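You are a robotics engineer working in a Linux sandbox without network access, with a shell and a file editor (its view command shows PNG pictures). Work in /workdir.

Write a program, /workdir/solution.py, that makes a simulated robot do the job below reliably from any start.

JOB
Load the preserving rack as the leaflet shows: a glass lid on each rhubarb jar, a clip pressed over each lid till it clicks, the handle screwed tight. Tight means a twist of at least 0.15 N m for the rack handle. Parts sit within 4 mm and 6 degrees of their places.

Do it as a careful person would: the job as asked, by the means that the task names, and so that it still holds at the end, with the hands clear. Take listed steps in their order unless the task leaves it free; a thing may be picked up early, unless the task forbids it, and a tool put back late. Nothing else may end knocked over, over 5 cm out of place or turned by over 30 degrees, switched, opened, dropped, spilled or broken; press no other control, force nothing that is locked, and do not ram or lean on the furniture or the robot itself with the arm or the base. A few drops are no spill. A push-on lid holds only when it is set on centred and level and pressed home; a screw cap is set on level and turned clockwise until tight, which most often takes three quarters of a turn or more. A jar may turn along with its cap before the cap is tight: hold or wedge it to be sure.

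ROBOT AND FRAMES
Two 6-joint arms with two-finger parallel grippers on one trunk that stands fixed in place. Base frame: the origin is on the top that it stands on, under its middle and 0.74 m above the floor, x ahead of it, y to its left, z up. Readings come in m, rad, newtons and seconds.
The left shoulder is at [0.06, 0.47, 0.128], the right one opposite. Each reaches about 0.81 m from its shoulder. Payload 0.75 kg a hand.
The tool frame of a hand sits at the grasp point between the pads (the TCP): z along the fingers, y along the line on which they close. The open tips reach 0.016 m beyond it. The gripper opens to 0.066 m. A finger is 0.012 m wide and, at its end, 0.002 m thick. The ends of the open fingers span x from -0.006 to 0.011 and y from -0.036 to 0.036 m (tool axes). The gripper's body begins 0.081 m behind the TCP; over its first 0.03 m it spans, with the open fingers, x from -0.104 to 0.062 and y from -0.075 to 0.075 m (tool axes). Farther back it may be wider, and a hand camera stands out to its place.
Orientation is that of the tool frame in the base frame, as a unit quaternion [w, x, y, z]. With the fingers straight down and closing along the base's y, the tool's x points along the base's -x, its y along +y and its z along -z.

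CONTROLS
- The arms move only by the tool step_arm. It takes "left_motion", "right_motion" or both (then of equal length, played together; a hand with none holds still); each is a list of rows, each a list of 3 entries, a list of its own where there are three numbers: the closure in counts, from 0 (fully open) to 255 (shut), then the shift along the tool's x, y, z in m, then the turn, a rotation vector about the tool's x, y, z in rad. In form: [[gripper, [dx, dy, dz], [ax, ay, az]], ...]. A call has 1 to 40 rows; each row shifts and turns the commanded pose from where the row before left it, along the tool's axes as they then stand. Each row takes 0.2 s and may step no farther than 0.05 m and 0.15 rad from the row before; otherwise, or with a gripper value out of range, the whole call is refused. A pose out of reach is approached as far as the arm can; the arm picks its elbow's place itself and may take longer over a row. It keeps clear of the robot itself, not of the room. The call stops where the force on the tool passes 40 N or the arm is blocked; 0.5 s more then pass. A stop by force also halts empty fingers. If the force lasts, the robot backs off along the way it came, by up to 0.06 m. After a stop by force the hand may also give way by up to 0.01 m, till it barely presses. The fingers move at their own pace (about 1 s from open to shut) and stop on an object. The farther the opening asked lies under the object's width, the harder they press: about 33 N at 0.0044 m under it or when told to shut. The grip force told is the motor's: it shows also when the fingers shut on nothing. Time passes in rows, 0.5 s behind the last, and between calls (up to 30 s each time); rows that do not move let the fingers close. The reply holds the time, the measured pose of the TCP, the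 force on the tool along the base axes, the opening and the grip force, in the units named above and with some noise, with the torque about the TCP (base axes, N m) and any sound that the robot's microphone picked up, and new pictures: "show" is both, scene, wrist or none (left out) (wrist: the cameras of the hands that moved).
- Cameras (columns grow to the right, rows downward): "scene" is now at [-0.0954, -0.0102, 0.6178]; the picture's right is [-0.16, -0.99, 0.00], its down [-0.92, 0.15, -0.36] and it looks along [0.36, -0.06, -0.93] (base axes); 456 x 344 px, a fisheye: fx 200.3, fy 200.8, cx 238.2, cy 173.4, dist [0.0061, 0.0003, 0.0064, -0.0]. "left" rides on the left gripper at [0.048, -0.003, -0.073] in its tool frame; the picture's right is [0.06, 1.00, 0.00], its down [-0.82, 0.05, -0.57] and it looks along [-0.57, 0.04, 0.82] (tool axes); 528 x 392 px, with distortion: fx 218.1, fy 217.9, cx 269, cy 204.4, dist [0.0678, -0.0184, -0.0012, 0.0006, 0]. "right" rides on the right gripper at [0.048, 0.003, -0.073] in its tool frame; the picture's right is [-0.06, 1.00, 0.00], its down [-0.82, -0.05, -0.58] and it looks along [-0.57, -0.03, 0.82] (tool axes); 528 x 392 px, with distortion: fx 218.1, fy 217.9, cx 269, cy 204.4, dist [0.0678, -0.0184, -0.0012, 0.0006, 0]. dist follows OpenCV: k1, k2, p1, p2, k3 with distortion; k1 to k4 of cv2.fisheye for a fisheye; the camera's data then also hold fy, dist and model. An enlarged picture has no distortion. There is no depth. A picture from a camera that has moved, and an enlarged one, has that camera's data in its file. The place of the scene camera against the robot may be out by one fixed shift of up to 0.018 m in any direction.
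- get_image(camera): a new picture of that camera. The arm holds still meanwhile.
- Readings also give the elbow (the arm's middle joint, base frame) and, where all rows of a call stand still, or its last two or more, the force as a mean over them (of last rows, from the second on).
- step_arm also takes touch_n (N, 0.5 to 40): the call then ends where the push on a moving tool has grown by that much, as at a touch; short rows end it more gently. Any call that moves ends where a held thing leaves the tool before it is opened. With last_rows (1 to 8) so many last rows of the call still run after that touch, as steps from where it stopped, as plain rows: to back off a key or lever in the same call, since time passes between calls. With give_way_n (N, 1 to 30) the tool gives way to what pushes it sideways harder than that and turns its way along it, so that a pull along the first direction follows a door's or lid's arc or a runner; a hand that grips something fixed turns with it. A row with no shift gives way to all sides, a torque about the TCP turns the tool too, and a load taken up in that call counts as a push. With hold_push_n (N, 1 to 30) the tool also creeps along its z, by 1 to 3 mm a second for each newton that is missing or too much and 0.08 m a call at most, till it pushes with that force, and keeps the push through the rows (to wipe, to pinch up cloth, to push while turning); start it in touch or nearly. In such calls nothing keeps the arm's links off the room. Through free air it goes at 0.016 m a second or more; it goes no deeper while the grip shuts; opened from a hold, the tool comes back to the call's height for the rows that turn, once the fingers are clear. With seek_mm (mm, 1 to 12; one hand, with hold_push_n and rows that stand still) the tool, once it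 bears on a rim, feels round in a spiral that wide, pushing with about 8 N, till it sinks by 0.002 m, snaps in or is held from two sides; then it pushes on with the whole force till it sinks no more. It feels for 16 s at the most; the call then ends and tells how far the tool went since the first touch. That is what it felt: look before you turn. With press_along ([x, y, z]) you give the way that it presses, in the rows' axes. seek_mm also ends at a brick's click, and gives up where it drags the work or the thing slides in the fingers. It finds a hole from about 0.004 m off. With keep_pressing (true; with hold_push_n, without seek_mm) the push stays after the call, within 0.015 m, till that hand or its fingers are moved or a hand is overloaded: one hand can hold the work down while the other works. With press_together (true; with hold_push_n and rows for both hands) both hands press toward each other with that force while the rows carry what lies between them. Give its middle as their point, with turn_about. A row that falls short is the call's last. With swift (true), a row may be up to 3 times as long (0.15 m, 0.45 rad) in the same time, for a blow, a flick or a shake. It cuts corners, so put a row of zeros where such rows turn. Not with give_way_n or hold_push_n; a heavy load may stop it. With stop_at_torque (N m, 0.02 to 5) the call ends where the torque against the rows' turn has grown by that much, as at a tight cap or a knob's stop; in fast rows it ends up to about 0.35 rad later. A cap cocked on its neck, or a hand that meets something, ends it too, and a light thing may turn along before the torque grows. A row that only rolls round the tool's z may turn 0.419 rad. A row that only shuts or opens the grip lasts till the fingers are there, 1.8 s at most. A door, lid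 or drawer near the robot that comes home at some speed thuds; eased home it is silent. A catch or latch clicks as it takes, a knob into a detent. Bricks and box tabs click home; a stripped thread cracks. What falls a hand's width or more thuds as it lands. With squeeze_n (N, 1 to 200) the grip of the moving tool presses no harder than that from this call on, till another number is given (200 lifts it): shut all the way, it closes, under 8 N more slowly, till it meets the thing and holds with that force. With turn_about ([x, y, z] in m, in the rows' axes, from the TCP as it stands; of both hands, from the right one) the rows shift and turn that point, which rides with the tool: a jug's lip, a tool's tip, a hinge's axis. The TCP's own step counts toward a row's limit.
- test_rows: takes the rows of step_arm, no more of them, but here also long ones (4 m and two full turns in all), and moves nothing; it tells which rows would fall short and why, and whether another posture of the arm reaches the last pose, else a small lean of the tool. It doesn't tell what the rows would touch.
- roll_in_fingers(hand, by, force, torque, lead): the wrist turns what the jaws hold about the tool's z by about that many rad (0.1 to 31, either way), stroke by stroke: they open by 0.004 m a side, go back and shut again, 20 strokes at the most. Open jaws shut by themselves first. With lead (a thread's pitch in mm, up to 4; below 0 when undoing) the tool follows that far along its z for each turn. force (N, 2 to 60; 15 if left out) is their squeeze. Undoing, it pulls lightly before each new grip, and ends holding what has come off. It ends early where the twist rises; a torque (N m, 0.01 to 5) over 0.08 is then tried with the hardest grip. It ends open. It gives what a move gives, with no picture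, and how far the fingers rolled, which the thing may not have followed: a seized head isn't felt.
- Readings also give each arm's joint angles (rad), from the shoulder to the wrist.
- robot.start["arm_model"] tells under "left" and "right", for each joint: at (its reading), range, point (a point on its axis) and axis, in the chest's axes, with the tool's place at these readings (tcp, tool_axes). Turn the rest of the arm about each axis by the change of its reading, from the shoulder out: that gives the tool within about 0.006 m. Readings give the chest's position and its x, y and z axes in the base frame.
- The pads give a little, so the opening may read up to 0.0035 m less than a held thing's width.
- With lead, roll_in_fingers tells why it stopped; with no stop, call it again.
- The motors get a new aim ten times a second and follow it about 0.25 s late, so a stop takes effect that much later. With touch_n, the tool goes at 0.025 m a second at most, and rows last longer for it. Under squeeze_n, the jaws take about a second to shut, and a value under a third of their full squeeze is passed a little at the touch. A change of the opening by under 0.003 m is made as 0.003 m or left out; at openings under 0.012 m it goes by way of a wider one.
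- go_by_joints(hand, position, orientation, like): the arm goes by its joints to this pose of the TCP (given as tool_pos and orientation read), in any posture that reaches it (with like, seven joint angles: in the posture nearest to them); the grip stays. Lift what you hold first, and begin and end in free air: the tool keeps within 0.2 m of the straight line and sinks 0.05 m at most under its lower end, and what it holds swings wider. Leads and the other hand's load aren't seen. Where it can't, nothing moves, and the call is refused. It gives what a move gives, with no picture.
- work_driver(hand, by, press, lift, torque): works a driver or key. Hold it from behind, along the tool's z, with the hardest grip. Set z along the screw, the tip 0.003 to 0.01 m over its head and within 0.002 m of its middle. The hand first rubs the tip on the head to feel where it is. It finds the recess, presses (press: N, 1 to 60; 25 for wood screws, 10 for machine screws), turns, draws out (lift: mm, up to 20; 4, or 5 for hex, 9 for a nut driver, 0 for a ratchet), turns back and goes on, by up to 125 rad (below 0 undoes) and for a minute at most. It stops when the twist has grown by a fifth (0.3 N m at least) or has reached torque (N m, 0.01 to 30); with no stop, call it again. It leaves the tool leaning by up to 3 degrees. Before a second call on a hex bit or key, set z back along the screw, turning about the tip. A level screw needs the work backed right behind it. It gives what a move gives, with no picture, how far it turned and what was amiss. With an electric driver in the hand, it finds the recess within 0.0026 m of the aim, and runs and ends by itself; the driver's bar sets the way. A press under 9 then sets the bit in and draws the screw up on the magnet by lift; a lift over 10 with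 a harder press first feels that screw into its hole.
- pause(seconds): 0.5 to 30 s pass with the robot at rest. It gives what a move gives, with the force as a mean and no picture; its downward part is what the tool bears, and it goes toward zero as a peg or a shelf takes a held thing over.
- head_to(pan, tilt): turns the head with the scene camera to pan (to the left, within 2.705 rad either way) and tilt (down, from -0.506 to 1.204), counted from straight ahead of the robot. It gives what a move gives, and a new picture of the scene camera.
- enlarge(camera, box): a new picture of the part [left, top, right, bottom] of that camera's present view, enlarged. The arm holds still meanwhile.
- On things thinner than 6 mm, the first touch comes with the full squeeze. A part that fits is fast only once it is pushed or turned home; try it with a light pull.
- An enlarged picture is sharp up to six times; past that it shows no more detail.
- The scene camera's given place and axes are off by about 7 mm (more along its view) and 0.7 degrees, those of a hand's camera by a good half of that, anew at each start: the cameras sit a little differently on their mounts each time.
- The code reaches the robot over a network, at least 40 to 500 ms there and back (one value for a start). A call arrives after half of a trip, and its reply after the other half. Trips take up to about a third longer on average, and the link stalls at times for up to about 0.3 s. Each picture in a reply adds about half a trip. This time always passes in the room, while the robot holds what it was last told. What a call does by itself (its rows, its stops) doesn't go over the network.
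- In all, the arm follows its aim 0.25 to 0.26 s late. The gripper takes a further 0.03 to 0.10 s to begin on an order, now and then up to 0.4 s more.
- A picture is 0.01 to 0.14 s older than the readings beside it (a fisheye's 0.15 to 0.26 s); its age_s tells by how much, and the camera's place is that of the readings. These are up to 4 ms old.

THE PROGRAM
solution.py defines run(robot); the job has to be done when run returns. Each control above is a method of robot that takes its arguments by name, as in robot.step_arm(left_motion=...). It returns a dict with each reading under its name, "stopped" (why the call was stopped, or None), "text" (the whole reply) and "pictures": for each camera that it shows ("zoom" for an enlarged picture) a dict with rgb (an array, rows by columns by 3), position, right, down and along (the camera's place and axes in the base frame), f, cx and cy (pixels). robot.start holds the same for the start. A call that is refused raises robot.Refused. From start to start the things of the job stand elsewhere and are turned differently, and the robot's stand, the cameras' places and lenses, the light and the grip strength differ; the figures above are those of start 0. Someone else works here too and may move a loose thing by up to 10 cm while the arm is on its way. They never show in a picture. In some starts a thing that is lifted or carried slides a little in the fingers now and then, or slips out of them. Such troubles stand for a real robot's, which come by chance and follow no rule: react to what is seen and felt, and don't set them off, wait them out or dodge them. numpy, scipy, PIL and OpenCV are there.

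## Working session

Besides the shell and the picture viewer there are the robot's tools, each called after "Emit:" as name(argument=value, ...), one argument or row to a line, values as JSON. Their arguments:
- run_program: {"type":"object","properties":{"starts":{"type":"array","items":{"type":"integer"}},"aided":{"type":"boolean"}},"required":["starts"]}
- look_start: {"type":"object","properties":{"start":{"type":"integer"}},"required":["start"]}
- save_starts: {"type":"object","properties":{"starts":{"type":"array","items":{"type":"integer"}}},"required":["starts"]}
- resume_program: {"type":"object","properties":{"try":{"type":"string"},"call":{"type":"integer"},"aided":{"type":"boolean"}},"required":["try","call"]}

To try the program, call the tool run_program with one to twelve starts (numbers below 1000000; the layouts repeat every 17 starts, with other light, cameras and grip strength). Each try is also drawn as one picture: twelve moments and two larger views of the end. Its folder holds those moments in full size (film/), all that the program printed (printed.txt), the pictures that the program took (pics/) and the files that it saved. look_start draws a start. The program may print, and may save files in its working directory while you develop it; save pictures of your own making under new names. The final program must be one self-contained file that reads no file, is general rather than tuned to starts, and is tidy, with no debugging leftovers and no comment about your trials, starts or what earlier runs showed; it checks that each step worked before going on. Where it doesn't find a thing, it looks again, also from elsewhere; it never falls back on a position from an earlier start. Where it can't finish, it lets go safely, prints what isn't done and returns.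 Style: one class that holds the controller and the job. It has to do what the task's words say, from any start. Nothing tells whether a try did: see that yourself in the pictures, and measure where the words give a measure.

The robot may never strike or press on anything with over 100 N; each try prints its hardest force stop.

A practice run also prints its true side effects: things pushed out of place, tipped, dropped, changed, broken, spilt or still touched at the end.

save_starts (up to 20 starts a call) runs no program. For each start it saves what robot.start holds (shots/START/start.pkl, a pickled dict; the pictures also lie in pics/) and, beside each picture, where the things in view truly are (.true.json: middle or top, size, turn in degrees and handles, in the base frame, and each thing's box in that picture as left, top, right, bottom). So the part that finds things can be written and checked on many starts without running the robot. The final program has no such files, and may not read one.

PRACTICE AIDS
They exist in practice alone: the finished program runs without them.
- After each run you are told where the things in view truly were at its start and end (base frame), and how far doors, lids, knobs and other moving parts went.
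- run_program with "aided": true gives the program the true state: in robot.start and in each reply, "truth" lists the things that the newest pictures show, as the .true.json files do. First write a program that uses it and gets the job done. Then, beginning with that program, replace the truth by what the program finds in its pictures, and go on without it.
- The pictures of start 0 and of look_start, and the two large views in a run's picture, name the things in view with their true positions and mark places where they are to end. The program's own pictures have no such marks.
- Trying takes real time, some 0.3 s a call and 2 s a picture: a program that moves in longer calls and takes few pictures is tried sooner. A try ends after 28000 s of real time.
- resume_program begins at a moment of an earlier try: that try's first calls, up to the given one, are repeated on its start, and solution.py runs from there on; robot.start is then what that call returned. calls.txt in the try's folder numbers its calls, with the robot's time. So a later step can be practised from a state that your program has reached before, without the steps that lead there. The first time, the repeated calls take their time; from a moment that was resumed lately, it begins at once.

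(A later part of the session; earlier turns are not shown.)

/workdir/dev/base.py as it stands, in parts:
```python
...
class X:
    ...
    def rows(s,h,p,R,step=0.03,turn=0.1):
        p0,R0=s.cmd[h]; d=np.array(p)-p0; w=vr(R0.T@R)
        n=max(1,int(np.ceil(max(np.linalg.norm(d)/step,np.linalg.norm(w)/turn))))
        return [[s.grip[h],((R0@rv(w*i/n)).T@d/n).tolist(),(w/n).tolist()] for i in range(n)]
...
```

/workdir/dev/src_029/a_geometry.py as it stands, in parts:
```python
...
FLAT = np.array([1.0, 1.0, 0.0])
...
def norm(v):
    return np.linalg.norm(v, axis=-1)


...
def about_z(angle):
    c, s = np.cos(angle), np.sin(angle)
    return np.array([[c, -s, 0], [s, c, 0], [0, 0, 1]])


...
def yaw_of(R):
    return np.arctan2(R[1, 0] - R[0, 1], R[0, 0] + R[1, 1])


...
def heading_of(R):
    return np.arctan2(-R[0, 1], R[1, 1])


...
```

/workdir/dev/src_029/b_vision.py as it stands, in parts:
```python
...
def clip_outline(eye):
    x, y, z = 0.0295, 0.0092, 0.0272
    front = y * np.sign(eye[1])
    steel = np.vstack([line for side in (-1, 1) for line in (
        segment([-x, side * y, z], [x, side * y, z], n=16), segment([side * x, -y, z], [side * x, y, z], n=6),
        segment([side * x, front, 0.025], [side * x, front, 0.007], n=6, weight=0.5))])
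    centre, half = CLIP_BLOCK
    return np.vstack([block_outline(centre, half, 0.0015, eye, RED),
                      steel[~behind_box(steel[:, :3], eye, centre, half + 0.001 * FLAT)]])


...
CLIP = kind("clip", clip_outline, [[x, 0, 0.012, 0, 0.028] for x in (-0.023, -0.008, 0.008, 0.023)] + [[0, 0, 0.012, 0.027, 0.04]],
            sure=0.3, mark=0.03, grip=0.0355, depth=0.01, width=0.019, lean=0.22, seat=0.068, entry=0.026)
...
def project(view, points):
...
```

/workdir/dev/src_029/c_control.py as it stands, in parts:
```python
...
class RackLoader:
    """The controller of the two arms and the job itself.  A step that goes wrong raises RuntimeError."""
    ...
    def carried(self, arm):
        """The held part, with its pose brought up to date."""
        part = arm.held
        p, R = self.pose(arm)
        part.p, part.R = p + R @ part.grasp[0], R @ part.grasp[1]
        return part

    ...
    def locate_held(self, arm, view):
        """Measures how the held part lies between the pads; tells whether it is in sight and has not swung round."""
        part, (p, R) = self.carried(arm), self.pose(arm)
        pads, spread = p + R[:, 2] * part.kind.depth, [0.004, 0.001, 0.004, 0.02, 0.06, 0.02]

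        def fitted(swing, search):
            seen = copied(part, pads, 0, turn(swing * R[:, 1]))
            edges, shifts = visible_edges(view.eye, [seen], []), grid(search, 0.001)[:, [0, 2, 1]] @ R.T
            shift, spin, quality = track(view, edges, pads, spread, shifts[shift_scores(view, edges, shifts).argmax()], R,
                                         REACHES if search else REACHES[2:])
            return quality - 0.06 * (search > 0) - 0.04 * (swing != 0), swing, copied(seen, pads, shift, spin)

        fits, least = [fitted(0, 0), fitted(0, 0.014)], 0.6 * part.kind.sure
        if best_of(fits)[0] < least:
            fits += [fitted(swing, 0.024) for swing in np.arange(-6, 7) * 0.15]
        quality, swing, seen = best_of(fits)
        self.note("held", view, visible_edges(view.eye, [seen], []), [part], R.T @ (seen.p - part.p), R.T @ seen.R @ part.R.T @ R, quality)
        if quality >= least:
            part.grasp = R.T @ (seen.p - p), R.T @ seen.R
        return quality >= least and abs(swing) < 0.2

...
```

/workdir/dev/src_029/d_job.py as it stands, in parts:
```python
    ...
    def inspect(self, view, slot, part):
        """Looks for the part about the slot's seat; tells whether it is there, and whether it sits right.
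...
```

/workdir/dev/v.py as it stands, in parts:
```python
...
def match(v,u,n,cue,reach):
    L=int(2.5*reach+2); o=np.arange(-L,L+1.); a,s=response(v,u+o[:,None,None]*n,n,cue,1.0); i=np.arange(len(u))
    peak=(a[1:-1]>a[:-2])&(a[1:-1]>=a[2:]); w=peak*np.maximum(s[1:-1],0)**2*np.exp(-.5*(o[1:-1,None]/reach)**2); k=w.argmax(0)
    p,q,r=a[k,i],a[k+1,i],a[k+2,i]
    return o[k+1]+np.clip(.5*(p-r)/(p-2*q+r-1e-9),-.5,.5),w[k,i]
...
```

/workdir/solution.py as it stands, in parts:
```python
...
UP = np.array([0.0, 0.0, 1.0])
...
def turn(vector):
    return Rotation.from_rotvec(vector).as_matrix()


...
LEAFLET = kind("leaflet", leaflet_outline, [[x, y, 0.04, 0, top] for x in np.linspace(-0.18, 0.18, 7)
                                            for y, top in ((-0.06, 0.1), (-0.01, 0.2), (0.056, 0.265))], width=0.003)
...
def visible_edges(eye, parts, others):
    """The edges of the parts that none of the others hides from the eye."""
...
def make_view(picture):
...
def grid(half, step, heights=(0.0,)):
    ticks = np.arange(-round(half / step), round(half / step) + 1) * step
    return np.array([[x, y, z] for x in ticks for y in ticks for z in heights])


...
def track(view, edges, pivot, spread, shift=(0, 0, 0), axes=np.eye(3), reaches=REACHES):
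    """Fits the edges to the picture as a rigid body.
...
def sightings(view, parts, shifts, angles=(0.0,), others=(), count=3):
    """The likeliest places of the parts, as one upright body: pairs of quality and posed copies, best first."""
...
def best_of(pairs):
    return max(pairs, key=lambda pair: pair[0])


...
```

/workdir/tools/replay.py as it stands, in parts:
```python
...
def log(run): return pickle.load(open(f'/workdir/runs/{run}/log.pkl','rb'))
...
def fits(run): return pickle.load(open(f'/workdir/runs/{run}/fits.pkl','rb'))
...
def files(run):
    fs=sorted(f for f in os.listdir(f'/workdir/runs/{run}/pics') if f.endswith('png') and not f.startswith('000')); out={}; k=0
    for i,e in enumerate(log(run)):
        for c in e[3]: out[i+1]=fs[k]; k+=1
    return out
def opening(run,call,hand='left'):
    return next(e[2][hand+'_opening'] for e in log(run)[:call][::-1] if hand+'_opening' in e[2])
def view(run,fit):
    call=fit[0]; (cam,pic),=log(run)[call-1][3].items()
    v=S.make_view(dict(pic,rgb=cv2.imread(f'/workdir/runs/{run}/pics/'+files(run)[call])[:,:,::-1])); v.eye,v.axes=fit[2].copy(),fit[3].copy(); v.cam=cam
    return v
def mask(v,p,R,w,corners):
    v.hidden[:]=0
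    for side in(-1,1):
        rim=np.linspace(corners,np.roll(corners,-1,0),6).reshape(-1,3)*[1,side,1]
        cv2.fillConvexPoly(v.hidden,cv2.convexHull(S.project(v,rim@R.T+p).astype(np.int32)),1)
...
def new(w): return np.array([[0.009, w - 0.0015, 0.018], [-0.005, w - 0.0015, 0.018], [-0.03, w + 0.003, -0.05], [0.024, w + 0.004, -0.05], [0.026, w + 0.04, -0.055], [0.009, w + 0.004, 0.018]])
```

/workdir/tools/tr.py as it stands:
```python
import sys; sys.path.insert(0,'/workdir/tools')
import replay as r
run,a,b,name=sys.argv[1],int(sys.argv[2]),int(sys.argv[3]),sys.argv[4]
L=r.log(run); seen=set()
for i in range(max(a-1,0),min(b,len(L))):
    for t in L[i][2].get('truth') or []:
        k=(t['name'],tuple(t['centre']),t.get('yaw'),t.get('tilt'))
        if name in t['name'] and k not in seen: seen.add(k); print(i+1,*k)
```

```bash
cd /workdir; awk '$1>=292 && $1<=296' runs/029_start113/notes.txt | cut -c1-150 | head -5; python3 tools/tr.py 029_start113 280 330 "glass lid" | tail -8; echo; awk '$1>=166 && $1<=169' runs/029_start65/notes.txt | cut -c1-150 | head; python3 tools/tr.py 029_start65 150 200 "jar" | tail -5; echo; awk '$1>=540 && $1<=696' runs/029_start117/notes.txt | grep -vE "glide|locate rack" | cut -c1-140 | head -70
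```

```text
292 locate rack shift [ 0.2 -0.2  0.2] turn [ 0.6 -0.2  0.4] q 0.42 skew [-2.8 -0.6 -0. ]
292 locate rack shift [ 0.2 -0.2  0.2] turn [ 0.6 -0.2  0.4] q 0.42 skew [-2.8 -0.6 -0. ]
292 locate lid shift [ 1.4 -1.5 -2.7] turn [-0.3 -0.   0. ] q 0.66 skew [-3.1 -0.7 -0. ]
292 inspect lid [ 1.4 -1.5 -2.7] [ 0.9 -1.1 -2. ] [  0.3 -45.9] 0.66 true [0.364, 0.195] foot 0.076 yaw 34.0 tilt 0
293 DONE lid 3 t 416
288 glass lid (0.364, 0.196, 0.087) 33.0 0
289 glass lid (0.364, 0.195, 0.087) 34.0 1
290 glass lid (0.364, 0.195, 0.085) 34.0 0
294 glass lid (0.584, 0.2, 0.018) 44.0 0
325 glass lid (0.584, 0.199, 0.018) 44.0 0
326 glass lid (0.584, 0.199, 0.033) 44.0 0
328 glass lid (0.417, 0.122, 0.112) 25.0 0
330 glass lid (0.417, 0.122, 0.108) 24.0 1

166 DONE jar 3 t 255
167   glide l [ 53.7 354.8 123.2] err [2.8 0.9 1.7] trim [ -4.6 -11.2  10.1  -2.4  -4.2  -0.7] F [-7.1 -1.1 -5.9]
168   glide r [ 154.7  253.4 -100.4] err [ 0.3 -1.4 -0.3] trim [ 5.6 -5.2  2.7 -2.6 -3.4  7.5] F [-5.8 -9.  -4.4]
169 locate jar shift [-13.4  -6.7  -3.3] turn [-0.   0.1  0.1] q 0.02 skew [ 0.7 -0.7  0. ]
169 TROUBLE the jar is not where it was ['load', 'take', 'bring_near', 'pick', 'reach_for', 'locate']
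163 rhubarb jar (0.307, 0.113, 0.045) 74.0 0
168 rhubarb jar (0.201, -0.279, 0.047) 67.0 0
197 rhubarb jar (0.2, -0.278, 0.047) 67.0 0
198 rhubarb jar (0.2, -0.28, 0.062) 67.0 0
200 rhubarb jar (0.234, -0.027, 0.068) 86.0 1

544 locate clip shift [-0.2  4.4  5.1] turn [-0.   0.1 -0.2] q 0.55 skew [-2.4  1.1 -0. ]
546 locate clip shift [-0.   0.2 -1.6] turn [-0.   0.1 -0.3] q 0.52 skew [-2.4  1.1 -0. ]
553 grip clip 0.019 0.0
555 held clip shift [-2.3 -0.  -2.2] turn [ 0.1  0.  -0.1] q 0.27 skew [-2.4  1.  -0. ]
557 held clip shift [ 1.1  0.2 -1. ] turn [-0.1  0.3  0. ] q 0.26 skew [-2.4  1.  -0. ]
560 held clip shift [ 0.3  0.2 -0.1] turn [-0.1  0.2  0. ] q 0.26 skew [-1.5  0.3 -0. ]
564 over clip [-0.2  0.  32.2] tilt 0.5
570 lowered 3.4
571 pressed 14 False
572 pressed 22 False
573 pressed 30 False
577 held clip shift [ 0.4  0.2 -0.3] turn [-0.   0.3  0. ] q 0.25 skew [-1.2 -0.1 -0. ]
580 held clip shift [ 1.8  0.2 -2. ] turn [-0.1  0.5  0. ] q 0.28 skew [-1.  -0.3 -0. ]
584 over clip [ 0.   0.2 31.7] tilt 0.4
590 lowered 7.2
591 pressed 14 False
592 pressed 22 False
593 pressed 30 False
597 held clip shift [ 1.   0.2 -1.3] turn [-0.   0.3 -0. ] q 0.27 skew [-0.9 -0.5 -0. ]
601 held clip shift [ 0.5  0.1 -0.8] turn [-0.   0.2  0. ] q 0.31 skew [-1.  -0.6 -0. ]
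602 over clip [ 0.3 -0.2 32.9] tilt 0.3
606 lowered 10.2
607 pressed 14 False
608 pressed 22 False
609 pressed 30 False
613 held clip shift [-0.1 -0.  -0.3] turn [-0.  0.  0.] q 0.32 skew [-0.9 -0.6 -0. ]
615 held clip shift [-0.1 -0.2  0.5] turn [ 0.  0. -0.] q 0.32 skew [-0.9 -0.6 -0. ]
616 over clip [ 0.3  0.1 31.6] tilt 0.1
621 lowered 8.6
622 pressed 14 False
623 pressed 22 False
624 pressed 30 False
625 TROUBLE the clip does not go home ['load', 'put']
629 held clip shift [ 0.7 -0.  -0.7] turn [-0.   0.2  0.1] q 0.31 skew [-0.9 -0.5 -0. ]
636 lowered 7.1
652   found clip 0.50 [572.4 209.7  10.8]
652   found handle 0.43 [ 96.7 -97.4   9.4]
652 survey 0.5 [410.  148.6  -9.1] {'jar': 0, 'lid': 0, 'clip': 0, 'handle': 0}
654 wide 0.44 [-3.5 -1.3  7.1]
655 lens 0.53 [ 3.6 -3.1 -9.9]
657 error [-7.6 -0.8  6.3]
659 locate clip shift [ 2.5 -1.8 -9.5] turn [-0.3 -0.3  0.5] q 0.13 skew [-1.6  0.  -0. ]
659 inspect clip [ 2.5 -1.8 -9.5] [-0.4 -0.1 -2. ] [ 0.4 -0.5] 0.13 true [0.413, 0.088] foot 0.068 yaw 55.0 tilt 0
661 locate clip shift [8.8 4.1 0.4] turn [ 0.3 -0.1  3. ] q 0.53 skew [-1.6  0.  -0. ]
663 locate clip shift [ 0.3  1.5 -1.2] turn [ 0.2 -0.  -0.4] q 0.59 skew [-1.8  0.  -0. ]
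667 grip clip 0.0187 5.0
669 held clip shift [-2.4 -0.6  2.5] turn [ 0.4 -0.4 -0.6] q 0.39 skew [-1.9 -0.  -0. ]
671 held clip shift [-0.4 -0.2  1.2] turn [ 0.2  0.2 -0.4] q 0.40 skew [-1.9 -0.  -0. ]
673 held clip shift [-0.4  0.   0.2] turn [ 0.   0.3 -0.2] q 0.37 skew [-1.5 -0.3 -0. ]
674 over clip [-0.4 -0.5 32.3] tilt 0.3
681 lowered 0.3
682 pressed 14 False
683 TEXT heard: snap
683 pressed 22 True
689 locate clip shift [-3.9  1.1  4.5] turn [ 0.1 -1.1  0.1] q 0.48 skew [-1.4 -0.3 -0. ]
689 inspect clip [-3.9  1.1  4.5] [-3.   0.4  2. ] [1.1 0.3] 0.48 true [0.465, 0.161] foot 0.068 yaw 55.0 tilt 0
690 DONE clip 4 t 1127
692 locate handle shift [ 6.5 -3.7  4.8] turn [ 0.  -0.3  0.2] q 0.33 skew [-1.4 -0.3 -0. ]
694 locate handle shift [ 0.8  0.7 -1.1] turn [-0.1 -0.4  0. ] q 0.27 skew [-1.5 -0.3 -0. ]
694 TROUBLE the handle is not where it was ['load', 'take', 'pick', 'reach_for', 'locate']
```

```bash
cd /workdir; python3 tools/tr.py 029_start117 550 640 "spring clip" | awk 'NR<=40' | cut -c1-80 | grep -v -E "0.392|0.413|0.339"; awk '$1>=911' runs/029_start117/notes.txt | grep -vE "glide" | cut -c1-170; grep -E "lens|leaflet q" runs/029_start117/notes.txt | head -5; cd runs/029_start117; ls v55* v56* v57* v669* 
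```

```text
550 spring clip (0.562, 0.266, 0.029) 45.0 0
550 spring clip (0.338, 0.139, 0.088) 55.0 0
553 spring clip (0.56, 0.264, 0.029) 45.0 0
554 spring clip (0.56, 0.263, 0.045) 45.0 0
556 spring clip (0.462, 0.154, 0.135) 54.0 1
558 spring clip (0.47, 0.159, 0.128) 55.0 1
559 spring clip (0.469, 0.16, 0.126) 55.0 1
561 spring clip (0.467, 0.161, 0.114) 55.0 1
562 spring clip (0.469, 0.16, 0.113) 55.0 1
563 spring clip (0.469, 0.161, 0.12) 55.0 1
564 spring clip (0.468, 0.161, 0.117) 55.0 1
565 spring clip (0.469, 0.16, 0.111) 55.0 1
566 spring clip (0.469, 0.16, 0.099) 55.0 1
567 spring clip (0.469, 0.16, 0.094) 56.0 1
568 spring clip (0.468, 0.161, 0.09) 56.0 1
569 spring clip (0.468, 0.161, 0.088) 56.0 1
570 spring clip (0.469, 0.16, 0.088) 56.0 1
572 spring clip (0.47, 0.159, 0.088) 56.0 1
573 spring clip (0.47, 0.159, 0.088) 56.0 2
574 spring clip (0.47, 0.159, 0.111) 56.0 1
575 spring clip (0.468, 0.161, 0.116) 56.0 0
576 spring clip (0.469, 0.161, 0.133) 55.0 1
578 spring clip (0.469, 0.159, 0.126) 55.0 2
579 spring clip (0.469, 0.16, 0.125) 55.0 2
581 spring clip (0.472, 0.16, 0.112) 55.0 1
582 spring clip (0.469, 0.158, 0.11) 55.0 2
583 spring clip (0.47, 0.158, 0.114) 55.0 2
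584 spring clip (0.471, 0.159, 0.114) 55.0 2
585 spring clip (0.472, 0.159, 0.106) 55.0 1
586 spring clip (0.472, 0.159, 0.099) 55.0 1
587 spring clip (0.471, 0.159, 0.091) 55.0 1
588 spring clip (0.472, 0.158, 0.09) 55.0 1
589 spring clip (0.472, 0.157, 0.09) 55.0 1
591 spring clip (0.472, 0.158, 0.089) 55.0 1
592 spring clip (0.473, 0.157, 0.089) 55.0 1
593 spring clip (0.474, 0.156, 0.09) 55.0 2
594 spring clip (0.474, 0.158, 0.113) 55.0 1
595 spring clip (0.472, 0.159, 0.118) 55.0 0
911 DONE screwing the handle tight t 1443
913 place [ 5. -5.  0.] 0.0
915 leaflet q 0.56 [-221.3  146.1    6.5] [38.2  0.6] 
919 grip leaflet 0.0027 30.0
929 lowered -1.4
935 leaflet q 0.30 [107.7 206.5  14.2] [52.   3.3] true [0.152, 0.259] foot 0.0 yaw 52.0 tilt 0
935 TROUBLE the leaflet is not back in its place ['return_leaflet']
939 place [ 5. -5.  0.] 0.0
941 leaflet q 0.28 [108.7 208.6  18. ] [51.9  2.6] true [0.152, 0.259] foot 0.0 yaw 52.0 tilt 0
943 leaflet q 0.37 [146.6 262.4  22.8] [51.8  1. ] true [0.152, 0.259] foot 0.0 yaw 52.0 tilt 0
947 grip leaflet 0.0031 31.0
958 lowered -2.4
964 leaflet q 0.29 [108.8 216.8   6.3] [50.8  3.8] true [0.143, 0.254] foot 0.0 yaw 50.0 tilt 0
966 leaflet q 0.33 [115.1 230.6  30.4] [50.2  2.8] true [0.143, 0.254] foot 0.0 yaw 50.0 tilt 0
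966 TROUBLE the leaflet is not back in its place ['return_leaflet']
970 place [ 5. -5.  0.] 0.0
972 leaflet q 0.37 [140.  253.5  19. ] [50.2  0.7] true [0.143, 0.254] foot 0.0 yaw 50.0 tilt 0
976 grip leaflet 0.0031 31.0
986 lowered -1.4
992 leaflet q 0.27 [ 72.6 172.1  27.8] [50.3  1.4] true [0.144, 0.254] foot 0.0 yaw 51.0 tilt 0
994 leaflet q 0.39 [139.1 257.2  23. ] [50.5  0.7] true [0.144, 0.254] foot 0.0 yaw 51.0 tilt 0
2 lens 0.49 [ 2.4 -3.2 -9.9]
4 lens 0.43 [-0.4  2.3  4.7]
8 leaflet q 0.30 [161.  256.4  40. ] [47.3  3.6] true [0.148, 0.252] foot 0.0 yaw 48.0 tilt 0
10 leaflet q 0.40 [162.1 261.3  34.1] [47.9  0.8] true [0.148, 0.252] foot 0.0 yaw 48.0 tilt 0
43 lens 0.49 [  3.2  -3.  -10. ]
v555_held_clip.jpg
v557_held_clip.jpg
v557_locate_rack.jpg
v560_held_clip.jpg
v560_locate_rack.jpg
v577_held_clip.jpg
v577_locate_rack.jpg
v669_held_clip.jpg
```

```bash
cd /workdir; python3 - <<'E'
import cv2,numpy as np
d='runs/029_start117/'
ims=[cv2.imread(d+f)[130:530,330:760] for f in ('v555_held_clip.jpg','v560_held_clip.jpg','v613_held_clip.jpg','v669_held_clip.jpg')]
ims=[cv2.resize(i,None,fx=1.6,fy=1.6,interpolation=cv2.INTER_CUBIC) for i in ims]
cv2.imwrite('view/a.png',np.vstack([np.hstack(ims[:2]),np.hstack(ims[2:])]))
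E
```

```text
(no output)
```

View /workdir/view/a.png

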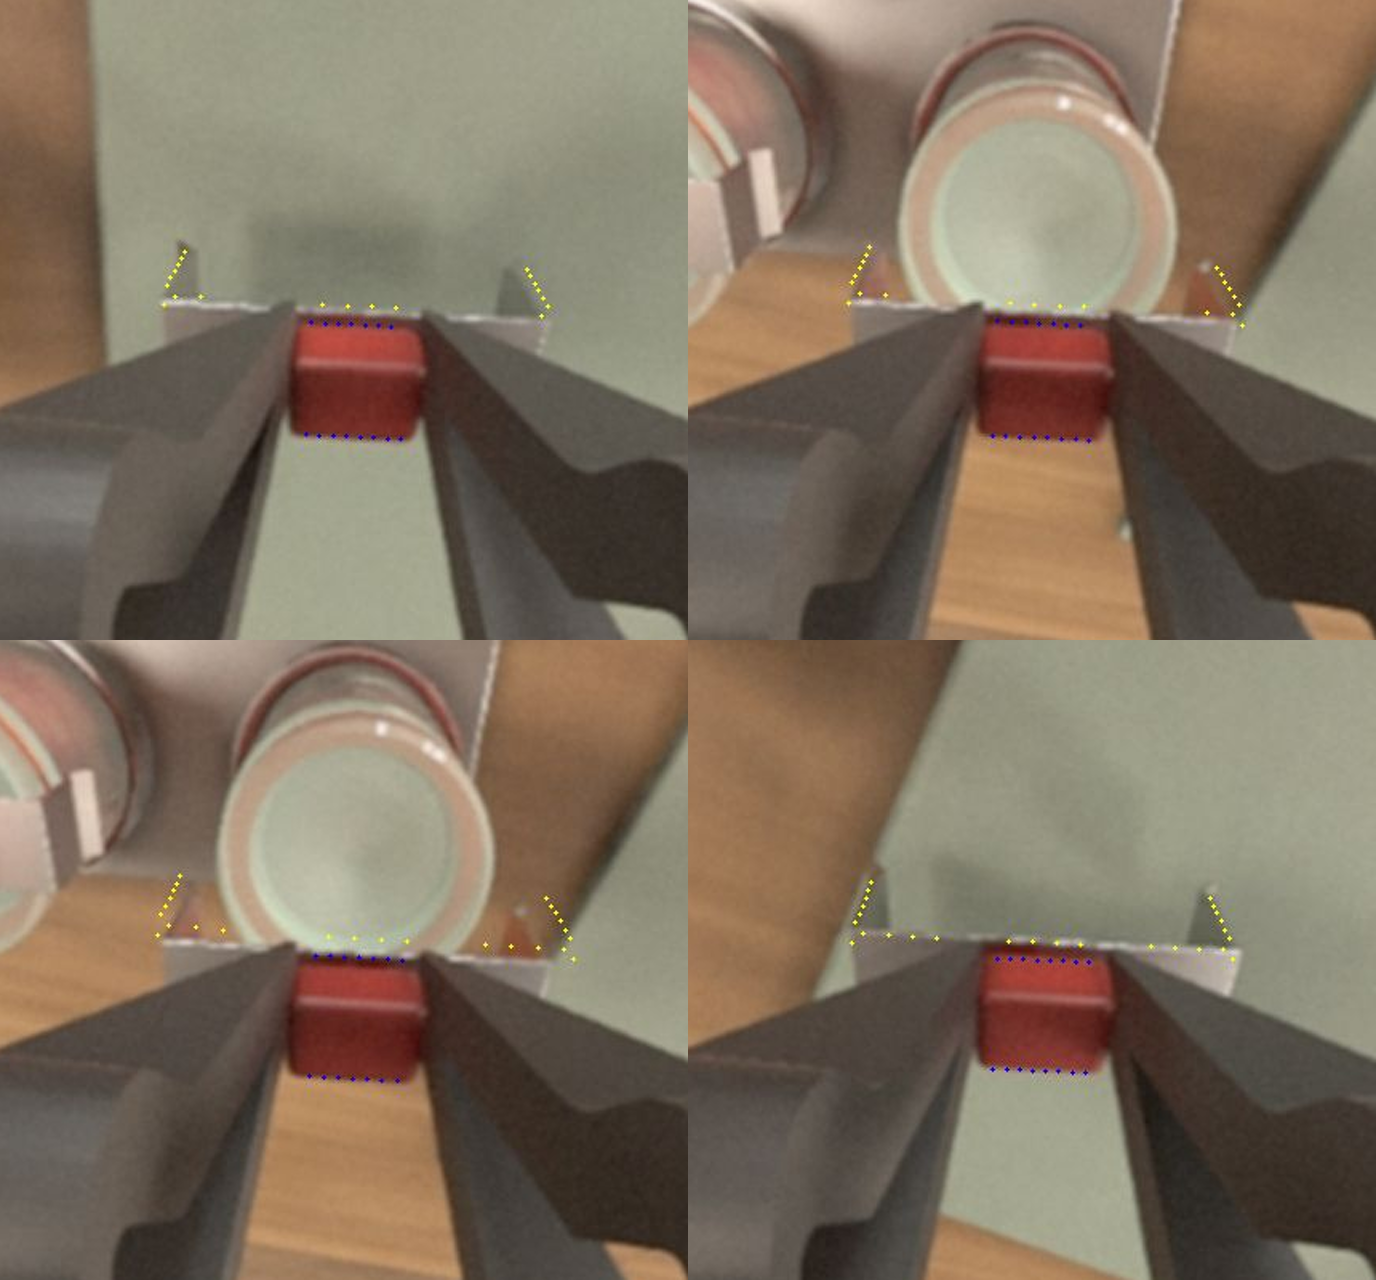

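```bash
cd /workdir; cat > tools/clipstat.py <<'E'
import sys,glob,re; sys.path.insert(0,'/workdir/tools')
import replay as r, numpy as np, solution as S
kind=sys.argv[1]; name={'clip':'spring clip','lid':'glass lid'}[kind]; rows=[]
for f in sorted(sum([glob.glob('/workdir/runs/%s*/notes.txt'%p) for p in sys.argv[2:]],[])):
    run=f.split('/')[3]; L=r.log(run); over=False; q=0
    for l in open(f):
        m=re.match(r'(\d+) held (\w+).* q ([\d.]+)',l)
        if m: q=float(m[3])
        if re.match(r'\d+ over '+kind,l): over=True
        m=re.match(r'(\d+) lowered (\S+)',l)
        if m and over:
            over=False; e=L[int(m[1])-1][2]; T=e.get('truth') or []; p=np.array(e['left_tool_pos'])
            C=[np.array(t['centre']) for t in T if t['name']==name]; J=[np.array(t['centre']) for t in T if t['name']=='rhubarb jar']
            if not C or not J: continue
            c=min(C,key=lambda c:S.norm(c-p)); j=min(J,key=lambda j:S.norm(j-c)); w,x,y,z=e['left_orientation']; R=S.Rotation.from_quat([x,y,z,w]).as_matrix()
            d=S.about_z(S.heading_of(R)).T@(c-j)*1e3; rows.append((run,int(m[1]),float(m[2]),d[0],d[1],c[2]*1e3,q))
A=np.array([x[2:] for x in rows]); print(len(A),'mean',A.mean(0).round(2),'sd',A.std(0).round(2)); print(np.corrcoef(A.T).round(2))
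for x in rows:
    if np.hypot(x[3],x[4])>2.7 or abs(x[2])>2.7: print(x[0],x[1],*['%.2f'%v for v in x[2:]])
E
python3 tools/clipstat.py clip 024 025 026 029; python3 tools/clipstat.py lid 024 025 026 029
```

```text
124 mean [ 0.8  0.9  0.2 89.4  0.4] sd [2.  1.4 0.7 1.1 0.1]
[[ 1.   0.6  0.3  0.5 -0.2]
 [ 0.6  1.   0.5  0.1 -0.2]
 [ 0.3  0.5  1.   0.1 -0.1]
 [ 0.5  0.1  0.1  1.  -0.1]
 [-0.2 -0.2 -0.1 -0.1  1. ]]
024_start44 582 2.60 4.99 0.24 91.00 0.45
024_start47 587 1.50 2.56 1.85 89.00 0.41
024_start54 417 5.80 0.85 0.52 97.00 0.34
024_start55 563 6.10 -0.86 0.51 96.00 0.38
025_start50 493 4.50 2.23 -0.13 90.00 0.36
025_start50 548 4.30 1.32 -0.50 89.00 0.28
025_start64 362 4.80 1.39 0.25 89.00 0.41
026_start57 467 2.90 1.79 -1.34 90.00 0.43
026_start76 577 3.00 0.93 -0.36 89.00 0.41
029_start117 570 3.40 3.71 1.80 88.00 0.26
029_start117 590 7.20 6.51 1.60 90.00 0.28
029_start117 606 10.20 8.05 2.86 91.00 0.31
029_start117 621 8.60 7.26 2.31 90.00 0.32
029_start78 487 3.70 1.91 1.17 90.00 0.49
029_start78 546 2.10 3.60 0.06 89.00 0.49
029_start81 480 -1.00 4.18 0.71 88.00 0.47
029_start81 563 0.70 2.77 0.56 89.00 0.44
123 mean [-0.1  0.3  0.1 86.1  0.5] sd [1.4 0.9 0.6 1.2 0. ]
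[[ 1.   0.1  0.1  0.8  0.2]
 [ 0.1  1.   0.   0.1  0.1]
 [ 0.1  0.   1.   0.1 -0. ]
 [ 0.8  0.1  0.1  1.   0.2]
 [ 0.2  0.1 -0.   0.2  1. ]]
024_start55 259 3.20 -0.85 0.53 89.00 0.52
025_start50 275 3.80 0.00 0.00 88.00 0.48
025_start50 284 3.90 0.00 0.00 87.00 0.49
025_start63 286 2.60 2.82 -0.16 89.00 0.56
026_start76 361 3.50 -1.41 -0.07 90.00 0.51
029_start113 260 -2.90 -0.77 0.64 85.00 0.48
029_start65 323 3.90 2.16 0.57 90.00 0.53
```

```bash
cd /workdir; cat > /tmp/m.py <<'E'
import sys,glob; sys.path.insert(0,'/workdir/tools')
import replay as r, solution as S, numpy as np, cv2
ims=[]
for run in ('029_start117','029_start81','029_start78','024_start44','029_start65','029_start110'):
    x=[x for x in r.fits(run) if x[1]=='held' and x[4][0][0]=='clip'][-2]
    v=r.view(run,x); p,R=x[9]; w=r.opening(run,x[0])/2; r.mask(v,p,R,0,r.new(w))
    im=cv2.resize(((v.rgb[:,:,::-1]/255.)**.7*255).astype(np.uint8),None,fx=4,fy=4,interpolation=cv2.INTER_CUBIC)
    for m,c in ((r.new(w),(0,255,0)),(np.array([[0.008, w - 0.001, 0.017], [-0.005, w - 0.001, 0.017], [-0.03, w + 0.003, -0.05], [0.024, w + 0.004, -0.05], [0.024, w + 0.033, -0.055], [0.008, w + 0.003, 0.017]]),(255,0,255))):
        r.mask(v,p,R,0,m); cs,_=cv2.findContours(cv2.resize(v.hidden,None,fx=4,fy=4,interpolation=0),0,1); cv2.drawContours(im,cs,-1,c,1)
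    c=(S.project(v,p+R[:,2]*.012)*4).astype(int); ims.append(im[c[1]-170:c[1]+150,c[0]-350:c[0]+350])
cv2.imwrite('view/a.png',np.vstack([np.hstack(ims[i:i+2]) for i in (0,2,4)]))
E
python3 /tmp/m.py
```

```text
(no output)
```

View /workdir/view/a.png

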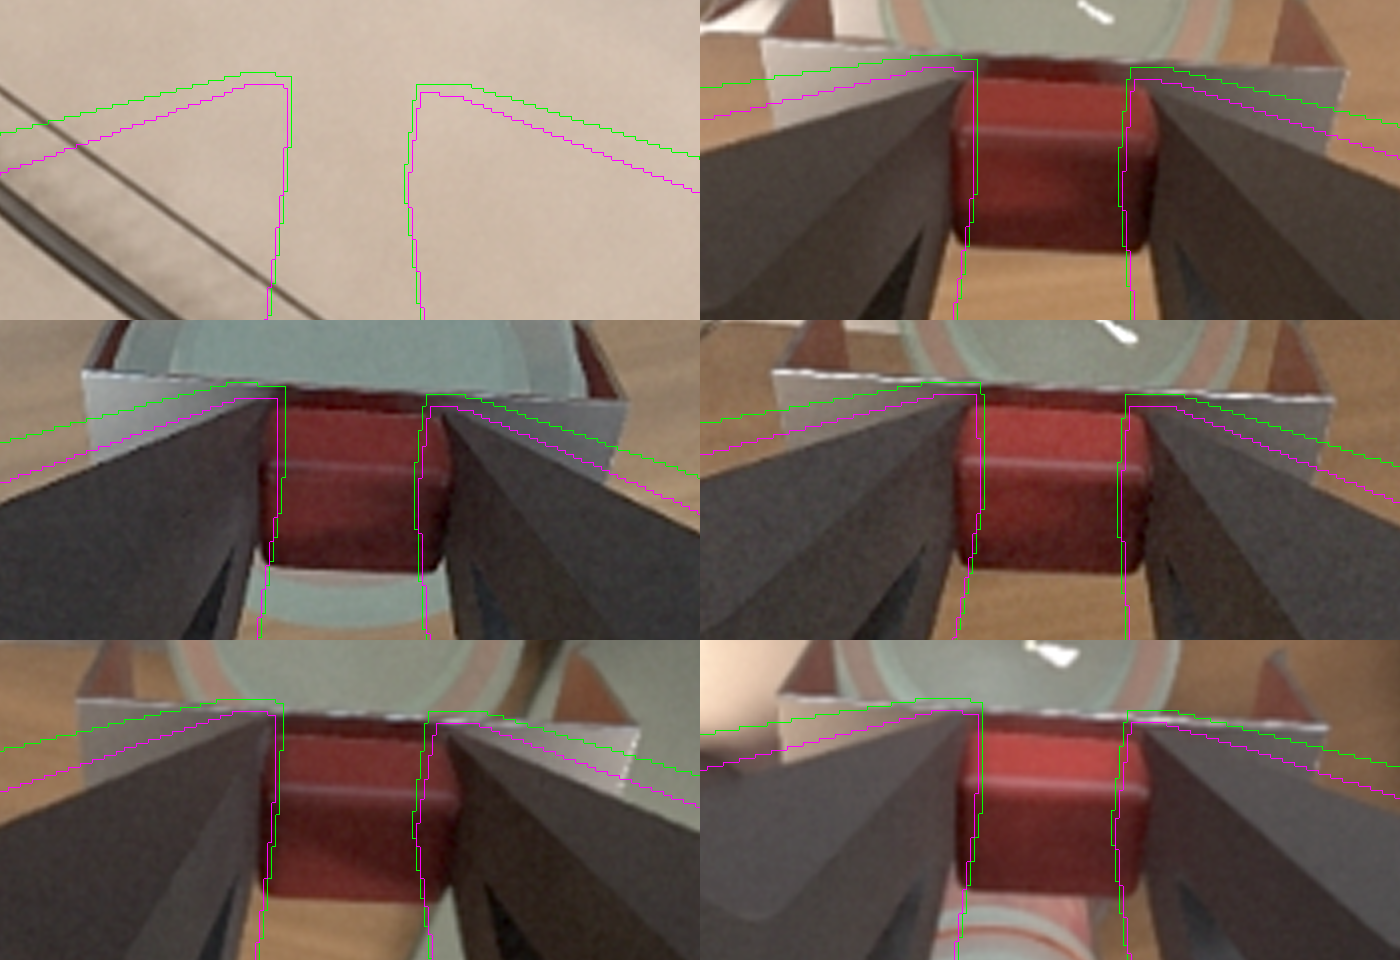

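```bash
cd /workdir; ls runs/029_start117/pics | wc -l; ls runs/029_start117/pics | sed -n '1,8p;95,104p' | tr '\n' ' '; python3 - <<'E'
import sys; sys.path.insert(0,'/workdir/tools')
import replay as r
print(len(r.files('029_start117')), [ (k,v) for k,v in r.files('029_start117').items() if 550<k<580])
E
```

```text
420
000_left.json 000_left.png 000_right.json 000_right.png 000_scene.json 000_scene.png 002_left.json 002_left.png 130_right.json 130_right.png 132_right.json 132_right.png 148_left.json 148_left.png 150_left.json 150_left.png 161_left.json 161_left.png 207 [(555, '543_left.png'), (557, '546_left.png'), (560, '548_left.png'), (577, '564_left.png')]
```

```bash
cd /workdir; sed -i "s/and not f.startswith('000')); out/and not f.startswith('000')); fs.sort(key=lambda f:int(f.split('_')[0])); out/" tools/replay.py; cat > tools/heldeval.py <<'E'
"""replays the chain of held fits; compares part-minus-jar in the last hover view with the truth"""
import sys,glob,re,pickle,os; sys.path.insert(0,'/workdir/tools')
import replay as r, solution as S, numpy as np
from types import SimpleNamespace as N
NAME={'clip':'spring clip','lid':'glass lid'}
def chains(kind):
    out=[]
    for f in sorted(sum([glob.glob('/workdir/runs/%s*/notes.txt'%p) for p in ('024','025','026','029')],[])):
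        run=f.split('/')[3]; F=r.fits(run); L=r.log(run); grips=[int(l.split()[0]) for l in open(f) if ' grip '+kind in l]
        for g,g2 in zip(grips,grips[1:]+[1e9]):
            H=[x for x in F if x[1]=='held' and x[4][0][0]==kind and g<x[0]<g2]; ch=[]
            for x in H:
                K=[y for y in F if y[0]==x[0] and y[4][0][0]=='rack']; ref=None
                if K:
                    y=K[-1]; c=x[4][0][1]; jar=min([q for q in y[4] if q[0]=='jar'],key=lambda q:S.norm(q[1]-c)); T=L[x[0]-1][2].get('truth') or []
                    C=[np.array(t['centre']) for t in T if t['name']==NAME[kind]]; J=[np.array(t['centre']) for t in T if t['name']=='rhubarb jar']
                    if C and J:
                        tc=min(C,key=lambda t:S.norm(t-c-[0,0,.02])); tj=min(J,key=lambda t:S.norm(t-tc)); ref=(jar[1]+[0,0,.09]+y[6],y[7]@S.about_z(-S.yaw_of(y[7])),tc-tj-[0,0,.052])
                ch.append((x,ref))
            if len(ch)>=3 and ch[2][1]: out.append((run,ch))
    return out
class T(S.RackLoader):
    def __init__(s,pose): s.P=pose
    def pose(s,arm): return s.P
    def note(s,what,*a): s.q=a[-1]
def tight(w): return np.array([[0.008, w - 0.001, 0.017], [-0.005, w - 0.001, 0.017], [-0.03, w + 0.003, -0.05], [0.024, w + 0.004, -0.05], [0.024, w + 0.033, -0.055], [0.008, w + 0.003, 0.017]])
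def evaluate(CH,mask=r.new,method=None,show=False,label=''):
    E=[]
    for run,ch in CH:
        part=None
        for k,(x,ref) in enumerate(ch):
            v=r.view(run,x); p,R=x[9]; r.mask(v,p,R,0,mask(r.opening(run,x[0])/2))
            if part is None: part=r.part(x[4][0]); part.grasp=R.T@(part.p-p),R.T@part.R
            t=T((p,R)); a=N(held=part)
            if method!='none': (method or T.locate_held)(t,a,v)
            t.carried(a)
            if ref and k>=2:
                d=S.about_z(S.heading_of(R)).T@(ref[1].T@(part.p+part.R[:,2]*part.kind.height/2-ref[0])-ref[2])*1e3; E.append([*d,getattr(t,'q',0)])
                if show and S.norm(d[:2])>2.8: print(run,x[0],d.round(1),round(E[-1][3],2))
    E=np.array(E); h=S.norm(E[:,:2]); print(label,len(E),'mean',E.mean(0).round(2),'sd',E.std(0).round(2),'>3mm',(h>3).sum(),'max %.1f'%h.max(),'minq %.2f'%E[:,3].min(),flush=True); return E
if __name__=='__main__':
    np.set_printoptions(precision=2,suppress=True); CH=chains(sys.argv[1])
    evaluate(CH,method='none',label='prior only'); evaluate(CH,show=True,label='now'); evaluate(CH,tight,show=True,label='tight')
E
time python3 tools/heldeval.py clip
```

```text
prior only 92 mean [-0.97 -0.46  1.56  0.  ] sd [1.36 0.95 7.16 0.  ] >3mm 11 max 5.0 minq 0.00
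025_start68 509 [ 2.8 -1.  -3. ] 0.34
029_start117 577 [-3.5 -0.9  3.4] 0.25
029_start117 580 [-4.6 -0.9  5.1] 0.28
029_start117 597 [-5.  -0.   6.9] 0.27
029_start117 601 [-6.1 -0.4  7.3] 0.31
029_start117 613 [-6.7 -0.9  6.9] 0.32
029_start117 615 [-6.9 -1.1  6.8] 0.32
029_start121 335 [ 2.5 -3.2 -4.4] 0.35
now 92 mean [ 0.22 -0.4   0.3   0.41] sd [1.75 0.92 7.36 0.06] >3mm 7 max 7.0 minq 0.25
025_start50 541 [ 2.6 -1.4 -0.4] 0.38
029_start121 335 [ 2.  -2.8 -3.4] 0.34
tight 92 mean [ 0.66 -0.43  0.07  0.41] sd [0.79 0.92 7.16 0.05] >3mm 1 max 3.5 minq 0.28
real	0m47.074s
user	0m43.105s
sys	0m3.983s
```

```bash
cd /workdir; cat > /tmp/h.py <<'E'
import sys,inspect,textwrap; sys.path.insert(0,'/workdir/tools')
from heldeval import *
np.set_printoptions(precision=2,suppress=True)
def variant(f,*pairs):
    src=textwrap.dedent(inspect.getsource(f))
    for a,b in zip(pairs[::2],pairs[1::2]): assert a in src,a; src=src.replace(a,b)
    d={}; exec(src,S.__dict__,d); return d[f.__name__]
if sys.argv[1]=='clip':
    CH=chains('clip'); o=S.CLIP.outline
    for sp in ('0.002, 0.001, 0.002','0.0015, 0.001, 0.003'):
        evaluate(CH,tight,variant(S.RackLoader.locate_held,'0.004, 0.001, 0.004',sp),label=sp)
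    S.CLIP.outline=variant(o,'[side * x, y, z], n=6','[side * x, y, z], n=12'); evaluate(CH,tight,label='n12')
    evaluate(CH,tight,variant(S.RackLoader.locate_held,'0.004, 0.001, 0.004','0.002, 0.001, 0.003'),label='n12 .002 .003')
else:
    CH=chains('lid'); evaluate(CH,label='now'); evaluate(CH,tight,label='tight'); evaluate(CH,tight,variant(S.RackLoader.locate_held,'0.004, 0.001, 0.004','0.002, 0.001, 0.003'),label='.002 .003')
E
python3 /tmp/h.py clip > /tmp/h1.txt & python3 /tmp/h.py lid; wait; cat /tmp/h1.txt
```

```text
now 126 mean [ 0.33  0.04 -1.6   0.51] sd [0.51 0.48 0.71 0.03] >3mm 0 max 2.0 minq 0.44
tight 126 mean [ 0.34  0.04 -1.61  0.51] sd [0.51 0.48 0.7  0.03] >3mm 0 max 2.0 minq 0.43
.002 .003 126 mean [ 0.34  0.04 -1.61  0.51] sd [0.51 0.48 0.7  0.03] >3mm 0 max 2.0 minq 0.43
0.002, 0.001, 0.002 92 mean [ 0.6  -0.43  0.56  0.41] sd [0.75 0.91 7.04 0.06] >3mm 0 max 3.0 minq 0.28
0.0015, 0.001, 0.003 92 mean [ 0.09 -0.36  1.03  0.4 ] sd [1.83 0.88 7.2  0.07] >3mm 7 max 7.0 minq 0.25
n12 92 mean [ 0.57 -0.43  0.58  0.4 ] sd [0.76 0.92 7.13 0.06] >3mm 1 max 3.1 minq 0.27
n12 .002 .003 92 mean [ 0.49 -0.41  0.8   0.4 ] sd [0.81 0.92 7.08 0.06] >3mm 1 max 3.2 minq 0.22
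```

```bash
cd /workdir; grep -h "leaflet q" runs/02[5-9]*/notes.txt | awk '{print $4}' | sort | uniq -c | awk '{printf "%s:%s ",$2,$1}'; python3 - <<'E'
import cv2,numpy as np
d='runs/029_start117/'
ims=[cv2.resize(cv2.imread(d+f),None,fx=.8,fy=.8) for f in ('v008_leaflet.jpg','v010_leaflet.jpg','v935_leaflet.jpg','v943_leaflet.jpg')]
cv2.imwrite('view/a.png',np.vstack([np.hstack(ims[:2]),np.hstack(ims[2:])]))
E
```

```text
0.27:1 0.28:1 0.29:1 0.30:2 0.33:1 0.37:2 0.38:2 0.39:3 0.40:2 0.41:1 0.42:6 0.43:1 0.44:6 0.45:5 0.46:2 0.47:6 0.48:3 0.49:2 0.50:1 0.56:1 0.58:1 0.59:3 0.60:4 0.61:8 0.62:3 
```

View /workdir/view/a.png

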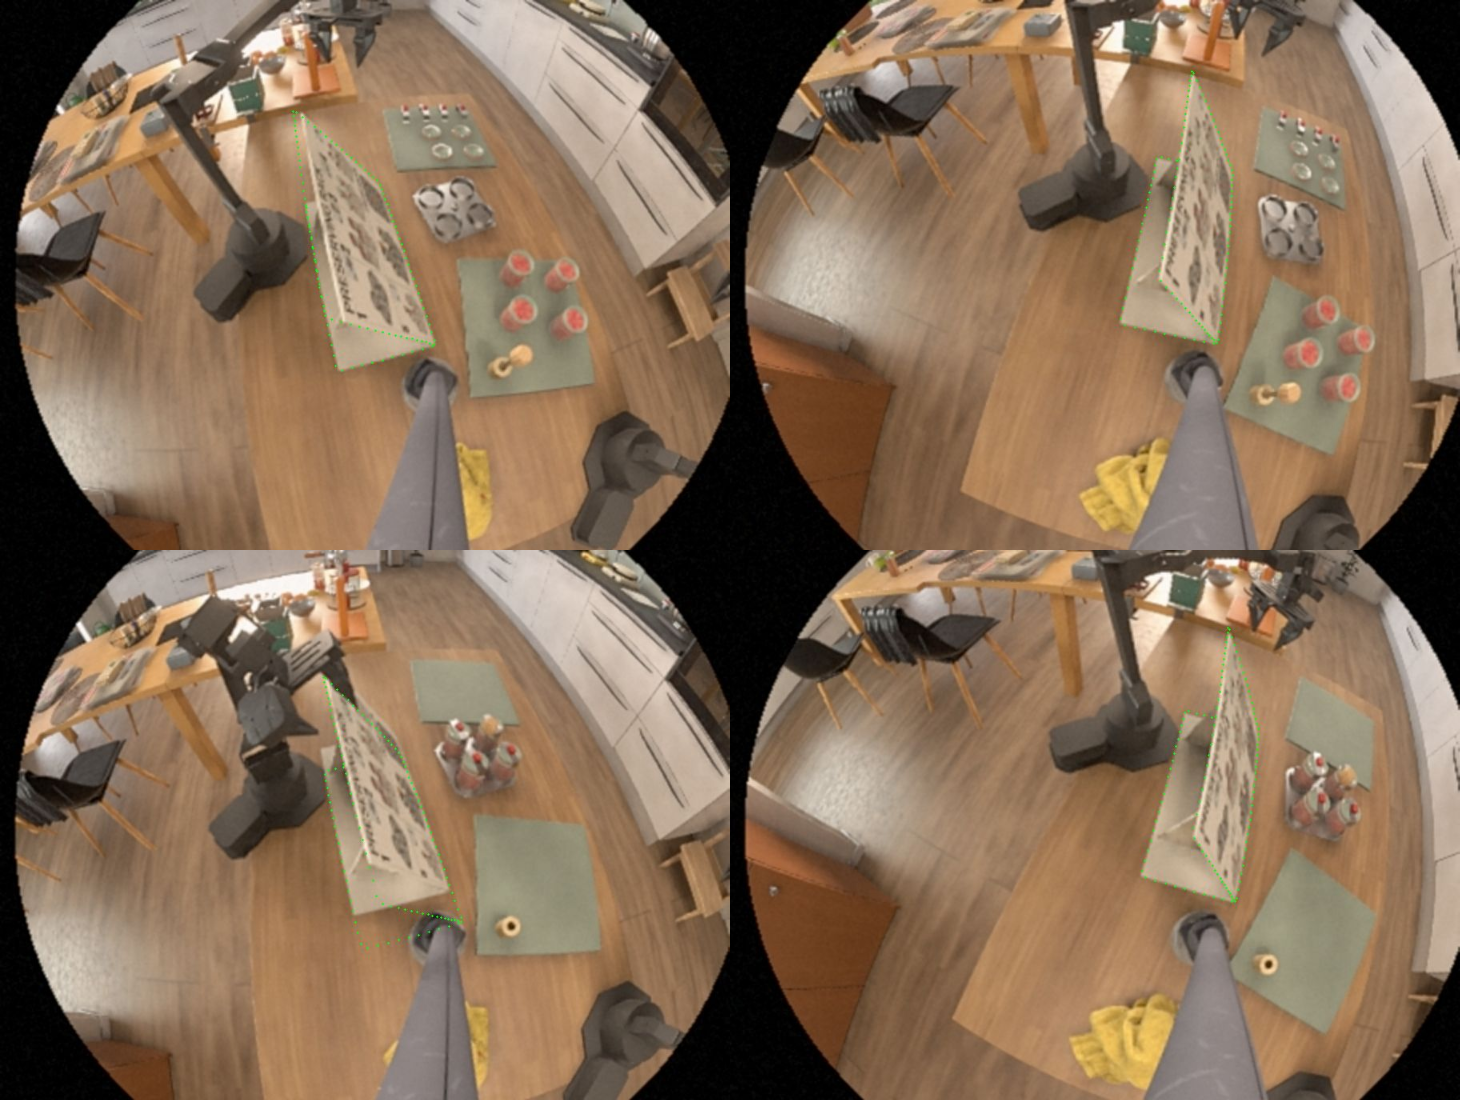

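```bash
cd /workdir; cat > tools/leafeval.py <<'E'
import sys,glob,re,time; sys.path.insert(0,'/workdir/tools')
import replay as r, solution as S, numpy as np, cv2
from solution import *
def find(view,middle,count=4,heights=(0,),astep=6,rep=3):
    found=[]
    for tip in 0,-0.17:
        guess=SimpleNamespace(kind=LEAFLET,p=middle+0.015*UP,R=turn([tip,0,0]))
        for _,(leaflet,) in sightings(view,[guess],grid(0.24,0.015,heights),np.radians(np.arange(-12,97,astep)),count=count):
            for _ in range(rep):
                shift,spin,quality=track(view,visible_edges(view.eye,[leaflet],[]),leaflet.p,[0.02]*3+[0.07,0.03,0.05],axes=leaflet.R)
                leaflet.p,leaflet.R=leaflet.p+shift,spin@leaflet.R
            found.append((quality,leaflet))
    return best_of(found)
V=[]
for f in sorted(glob.glob('/workdir/runs/02[569]*/notes.txt')):
    run=f.split('/')[3]
    for l in open(f):
        m=re.match(r'(\d+) leaflet q (\S+).*true \[(\S+), (\S+)\].*yaw (\S+)',l)
        if m and float(m[2])<.41:
            c=int(m[1]); (cam,pic),=r.log(run)[c-1][3].items()
            V.append((run,c,S.make_view(dict(pic,rgb=cv2.imread(f'/workdir/runs/{run}/pics/'+r.files(run)[c])[:,:,::-1])),np.array([float(m[3]),float(m[4]),0])))
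for k in eval(sys.argv[1]):
    t=time.time(); o=[]
    for run,c,v,p in V:
        q,L=find(v,np.array([.25,.3,0]),**k); e=norm((L.p+.13*L.R[:,2]-p)[:2]); o.append('%.2f%s'%(q,'!' if e>.03 else ' '))
    print(k,'%.1fs'%((time.time()-t)/len(V)),' '.join(o),flush=True)
E
python3 tools/leafeval.py "[{},dict(count=8),dict(astep=3)]" > /tmp/l1.txt & python3 tools/leafeval.py "[dict(heights=(-.01,.012)),dict(heights=(-.01,.012),astep=4,count=6)]"; wait; cat /tmp/l1.txt
```

```text
{'heights': (-0.01, 0.012)} 4.2s 0.39  0.39  0.38  0.34! 0.37  0.40  0.37! 0.37  0.37  0.29  0.39  0.37  0.30  0.39  0.40 
{'heights': (-0.01, 0.012), 'astep': 4, 'count': 6} 7.4s 0.39  0.39  0.38  0.38  0.37  0.40  0.30! 0.28! 0.37  0.29  0.39  0.37  0.30  0.39  0.40 
{} 2.2s 0.39  0.39  0.38  0.34! 0.30  0.40  0.35  0.37  0.37  0.29  0.39  0.29  0.30  0.39  0.40 
{'count': 8} 2.8s 0.39  0.39  0.38  0.34! 0.37  0.40  0.35  0.37  0.37  0.29  0.39  0.37  0.30  0.39  0.40 
{'astep': 3} 4.7s 0.29  0.39  0.38  0.38  0.37  0.40  0.30! 0.28! 0.37  0.29  0.39  0.29  0.30  0.39  0.40 
```

```bash
cd /workdir; python3 - <<'E'
s=open('tools/leafeval.py').read()
a=s.index('def find'); b=s.index('V=[]')
s=s[:a]+'''def fits_(view,guess,shifts,angles,count):
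    found=[]
    for _,(leaflet,) in sightings(view,[guess],shifts,np.radians(angles),count=count):
        for _ in range(3):
            shift,spin,quality=track(view,visible_edges(view.eye,[leaflet],[]),leaflet.p,[0.02]*3+[0.07,0.03,0.05],axes=leaflet.R)
            leaflet.p,leaflet.R=leaflet.p+shift,spin@leaflet.R
        found.append((quality,leaflet))
    return found
def find(view,middle,count=4,half=.09,step=.006,c2=4,ang=(-4,-2,0,2,4)):
    found=[]
    for tip in 0,-0.17:
        found+=fits_(view,SimpleNamespace(kind=LEAFLET,p=middle+0.015*UP,R=turn([tip,0,0])),grid(0.24,0.015),np.arange(-12,97,6),count)
    b=best_of(found)[1]
    for tip in 0,-0.17:
        found+=fits_(view,SimpleNamespace(kind=LEAFLET,p=b.p*FLAT+.015*UP,R=about_z(yaw_of(b.R))@turn([tip,0,0])),grid(half,step,(-.012,0,.012)),ang,c2)
    return best_of(found)
'''+s[b:]
open('tools/leafeval.py','w').write(s)
E
python3 tools/leafeval.py "[{}]" > /tmp/l1.txt & python3 tools/leafeval.py "[dict(step=.008,ang=(-3,0,3))]"; wait; cat /tmp/l1.txt
```

```text
{'step': 0.008, 'ang': (-3, 0, 3)} 3.3s 0.39  0.39  0.38  0.38  0.37  0.40  0.37! 0.37  0.37  0.29  0.39  0.37  0.30  0.39  0.40 
{} 4.5s 0.39  0.39  0.38  0.38  0.37  0.40  0.37! 0.37  0.37  0.36  0.39  0.37  0.35  0.39  0.40 
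```

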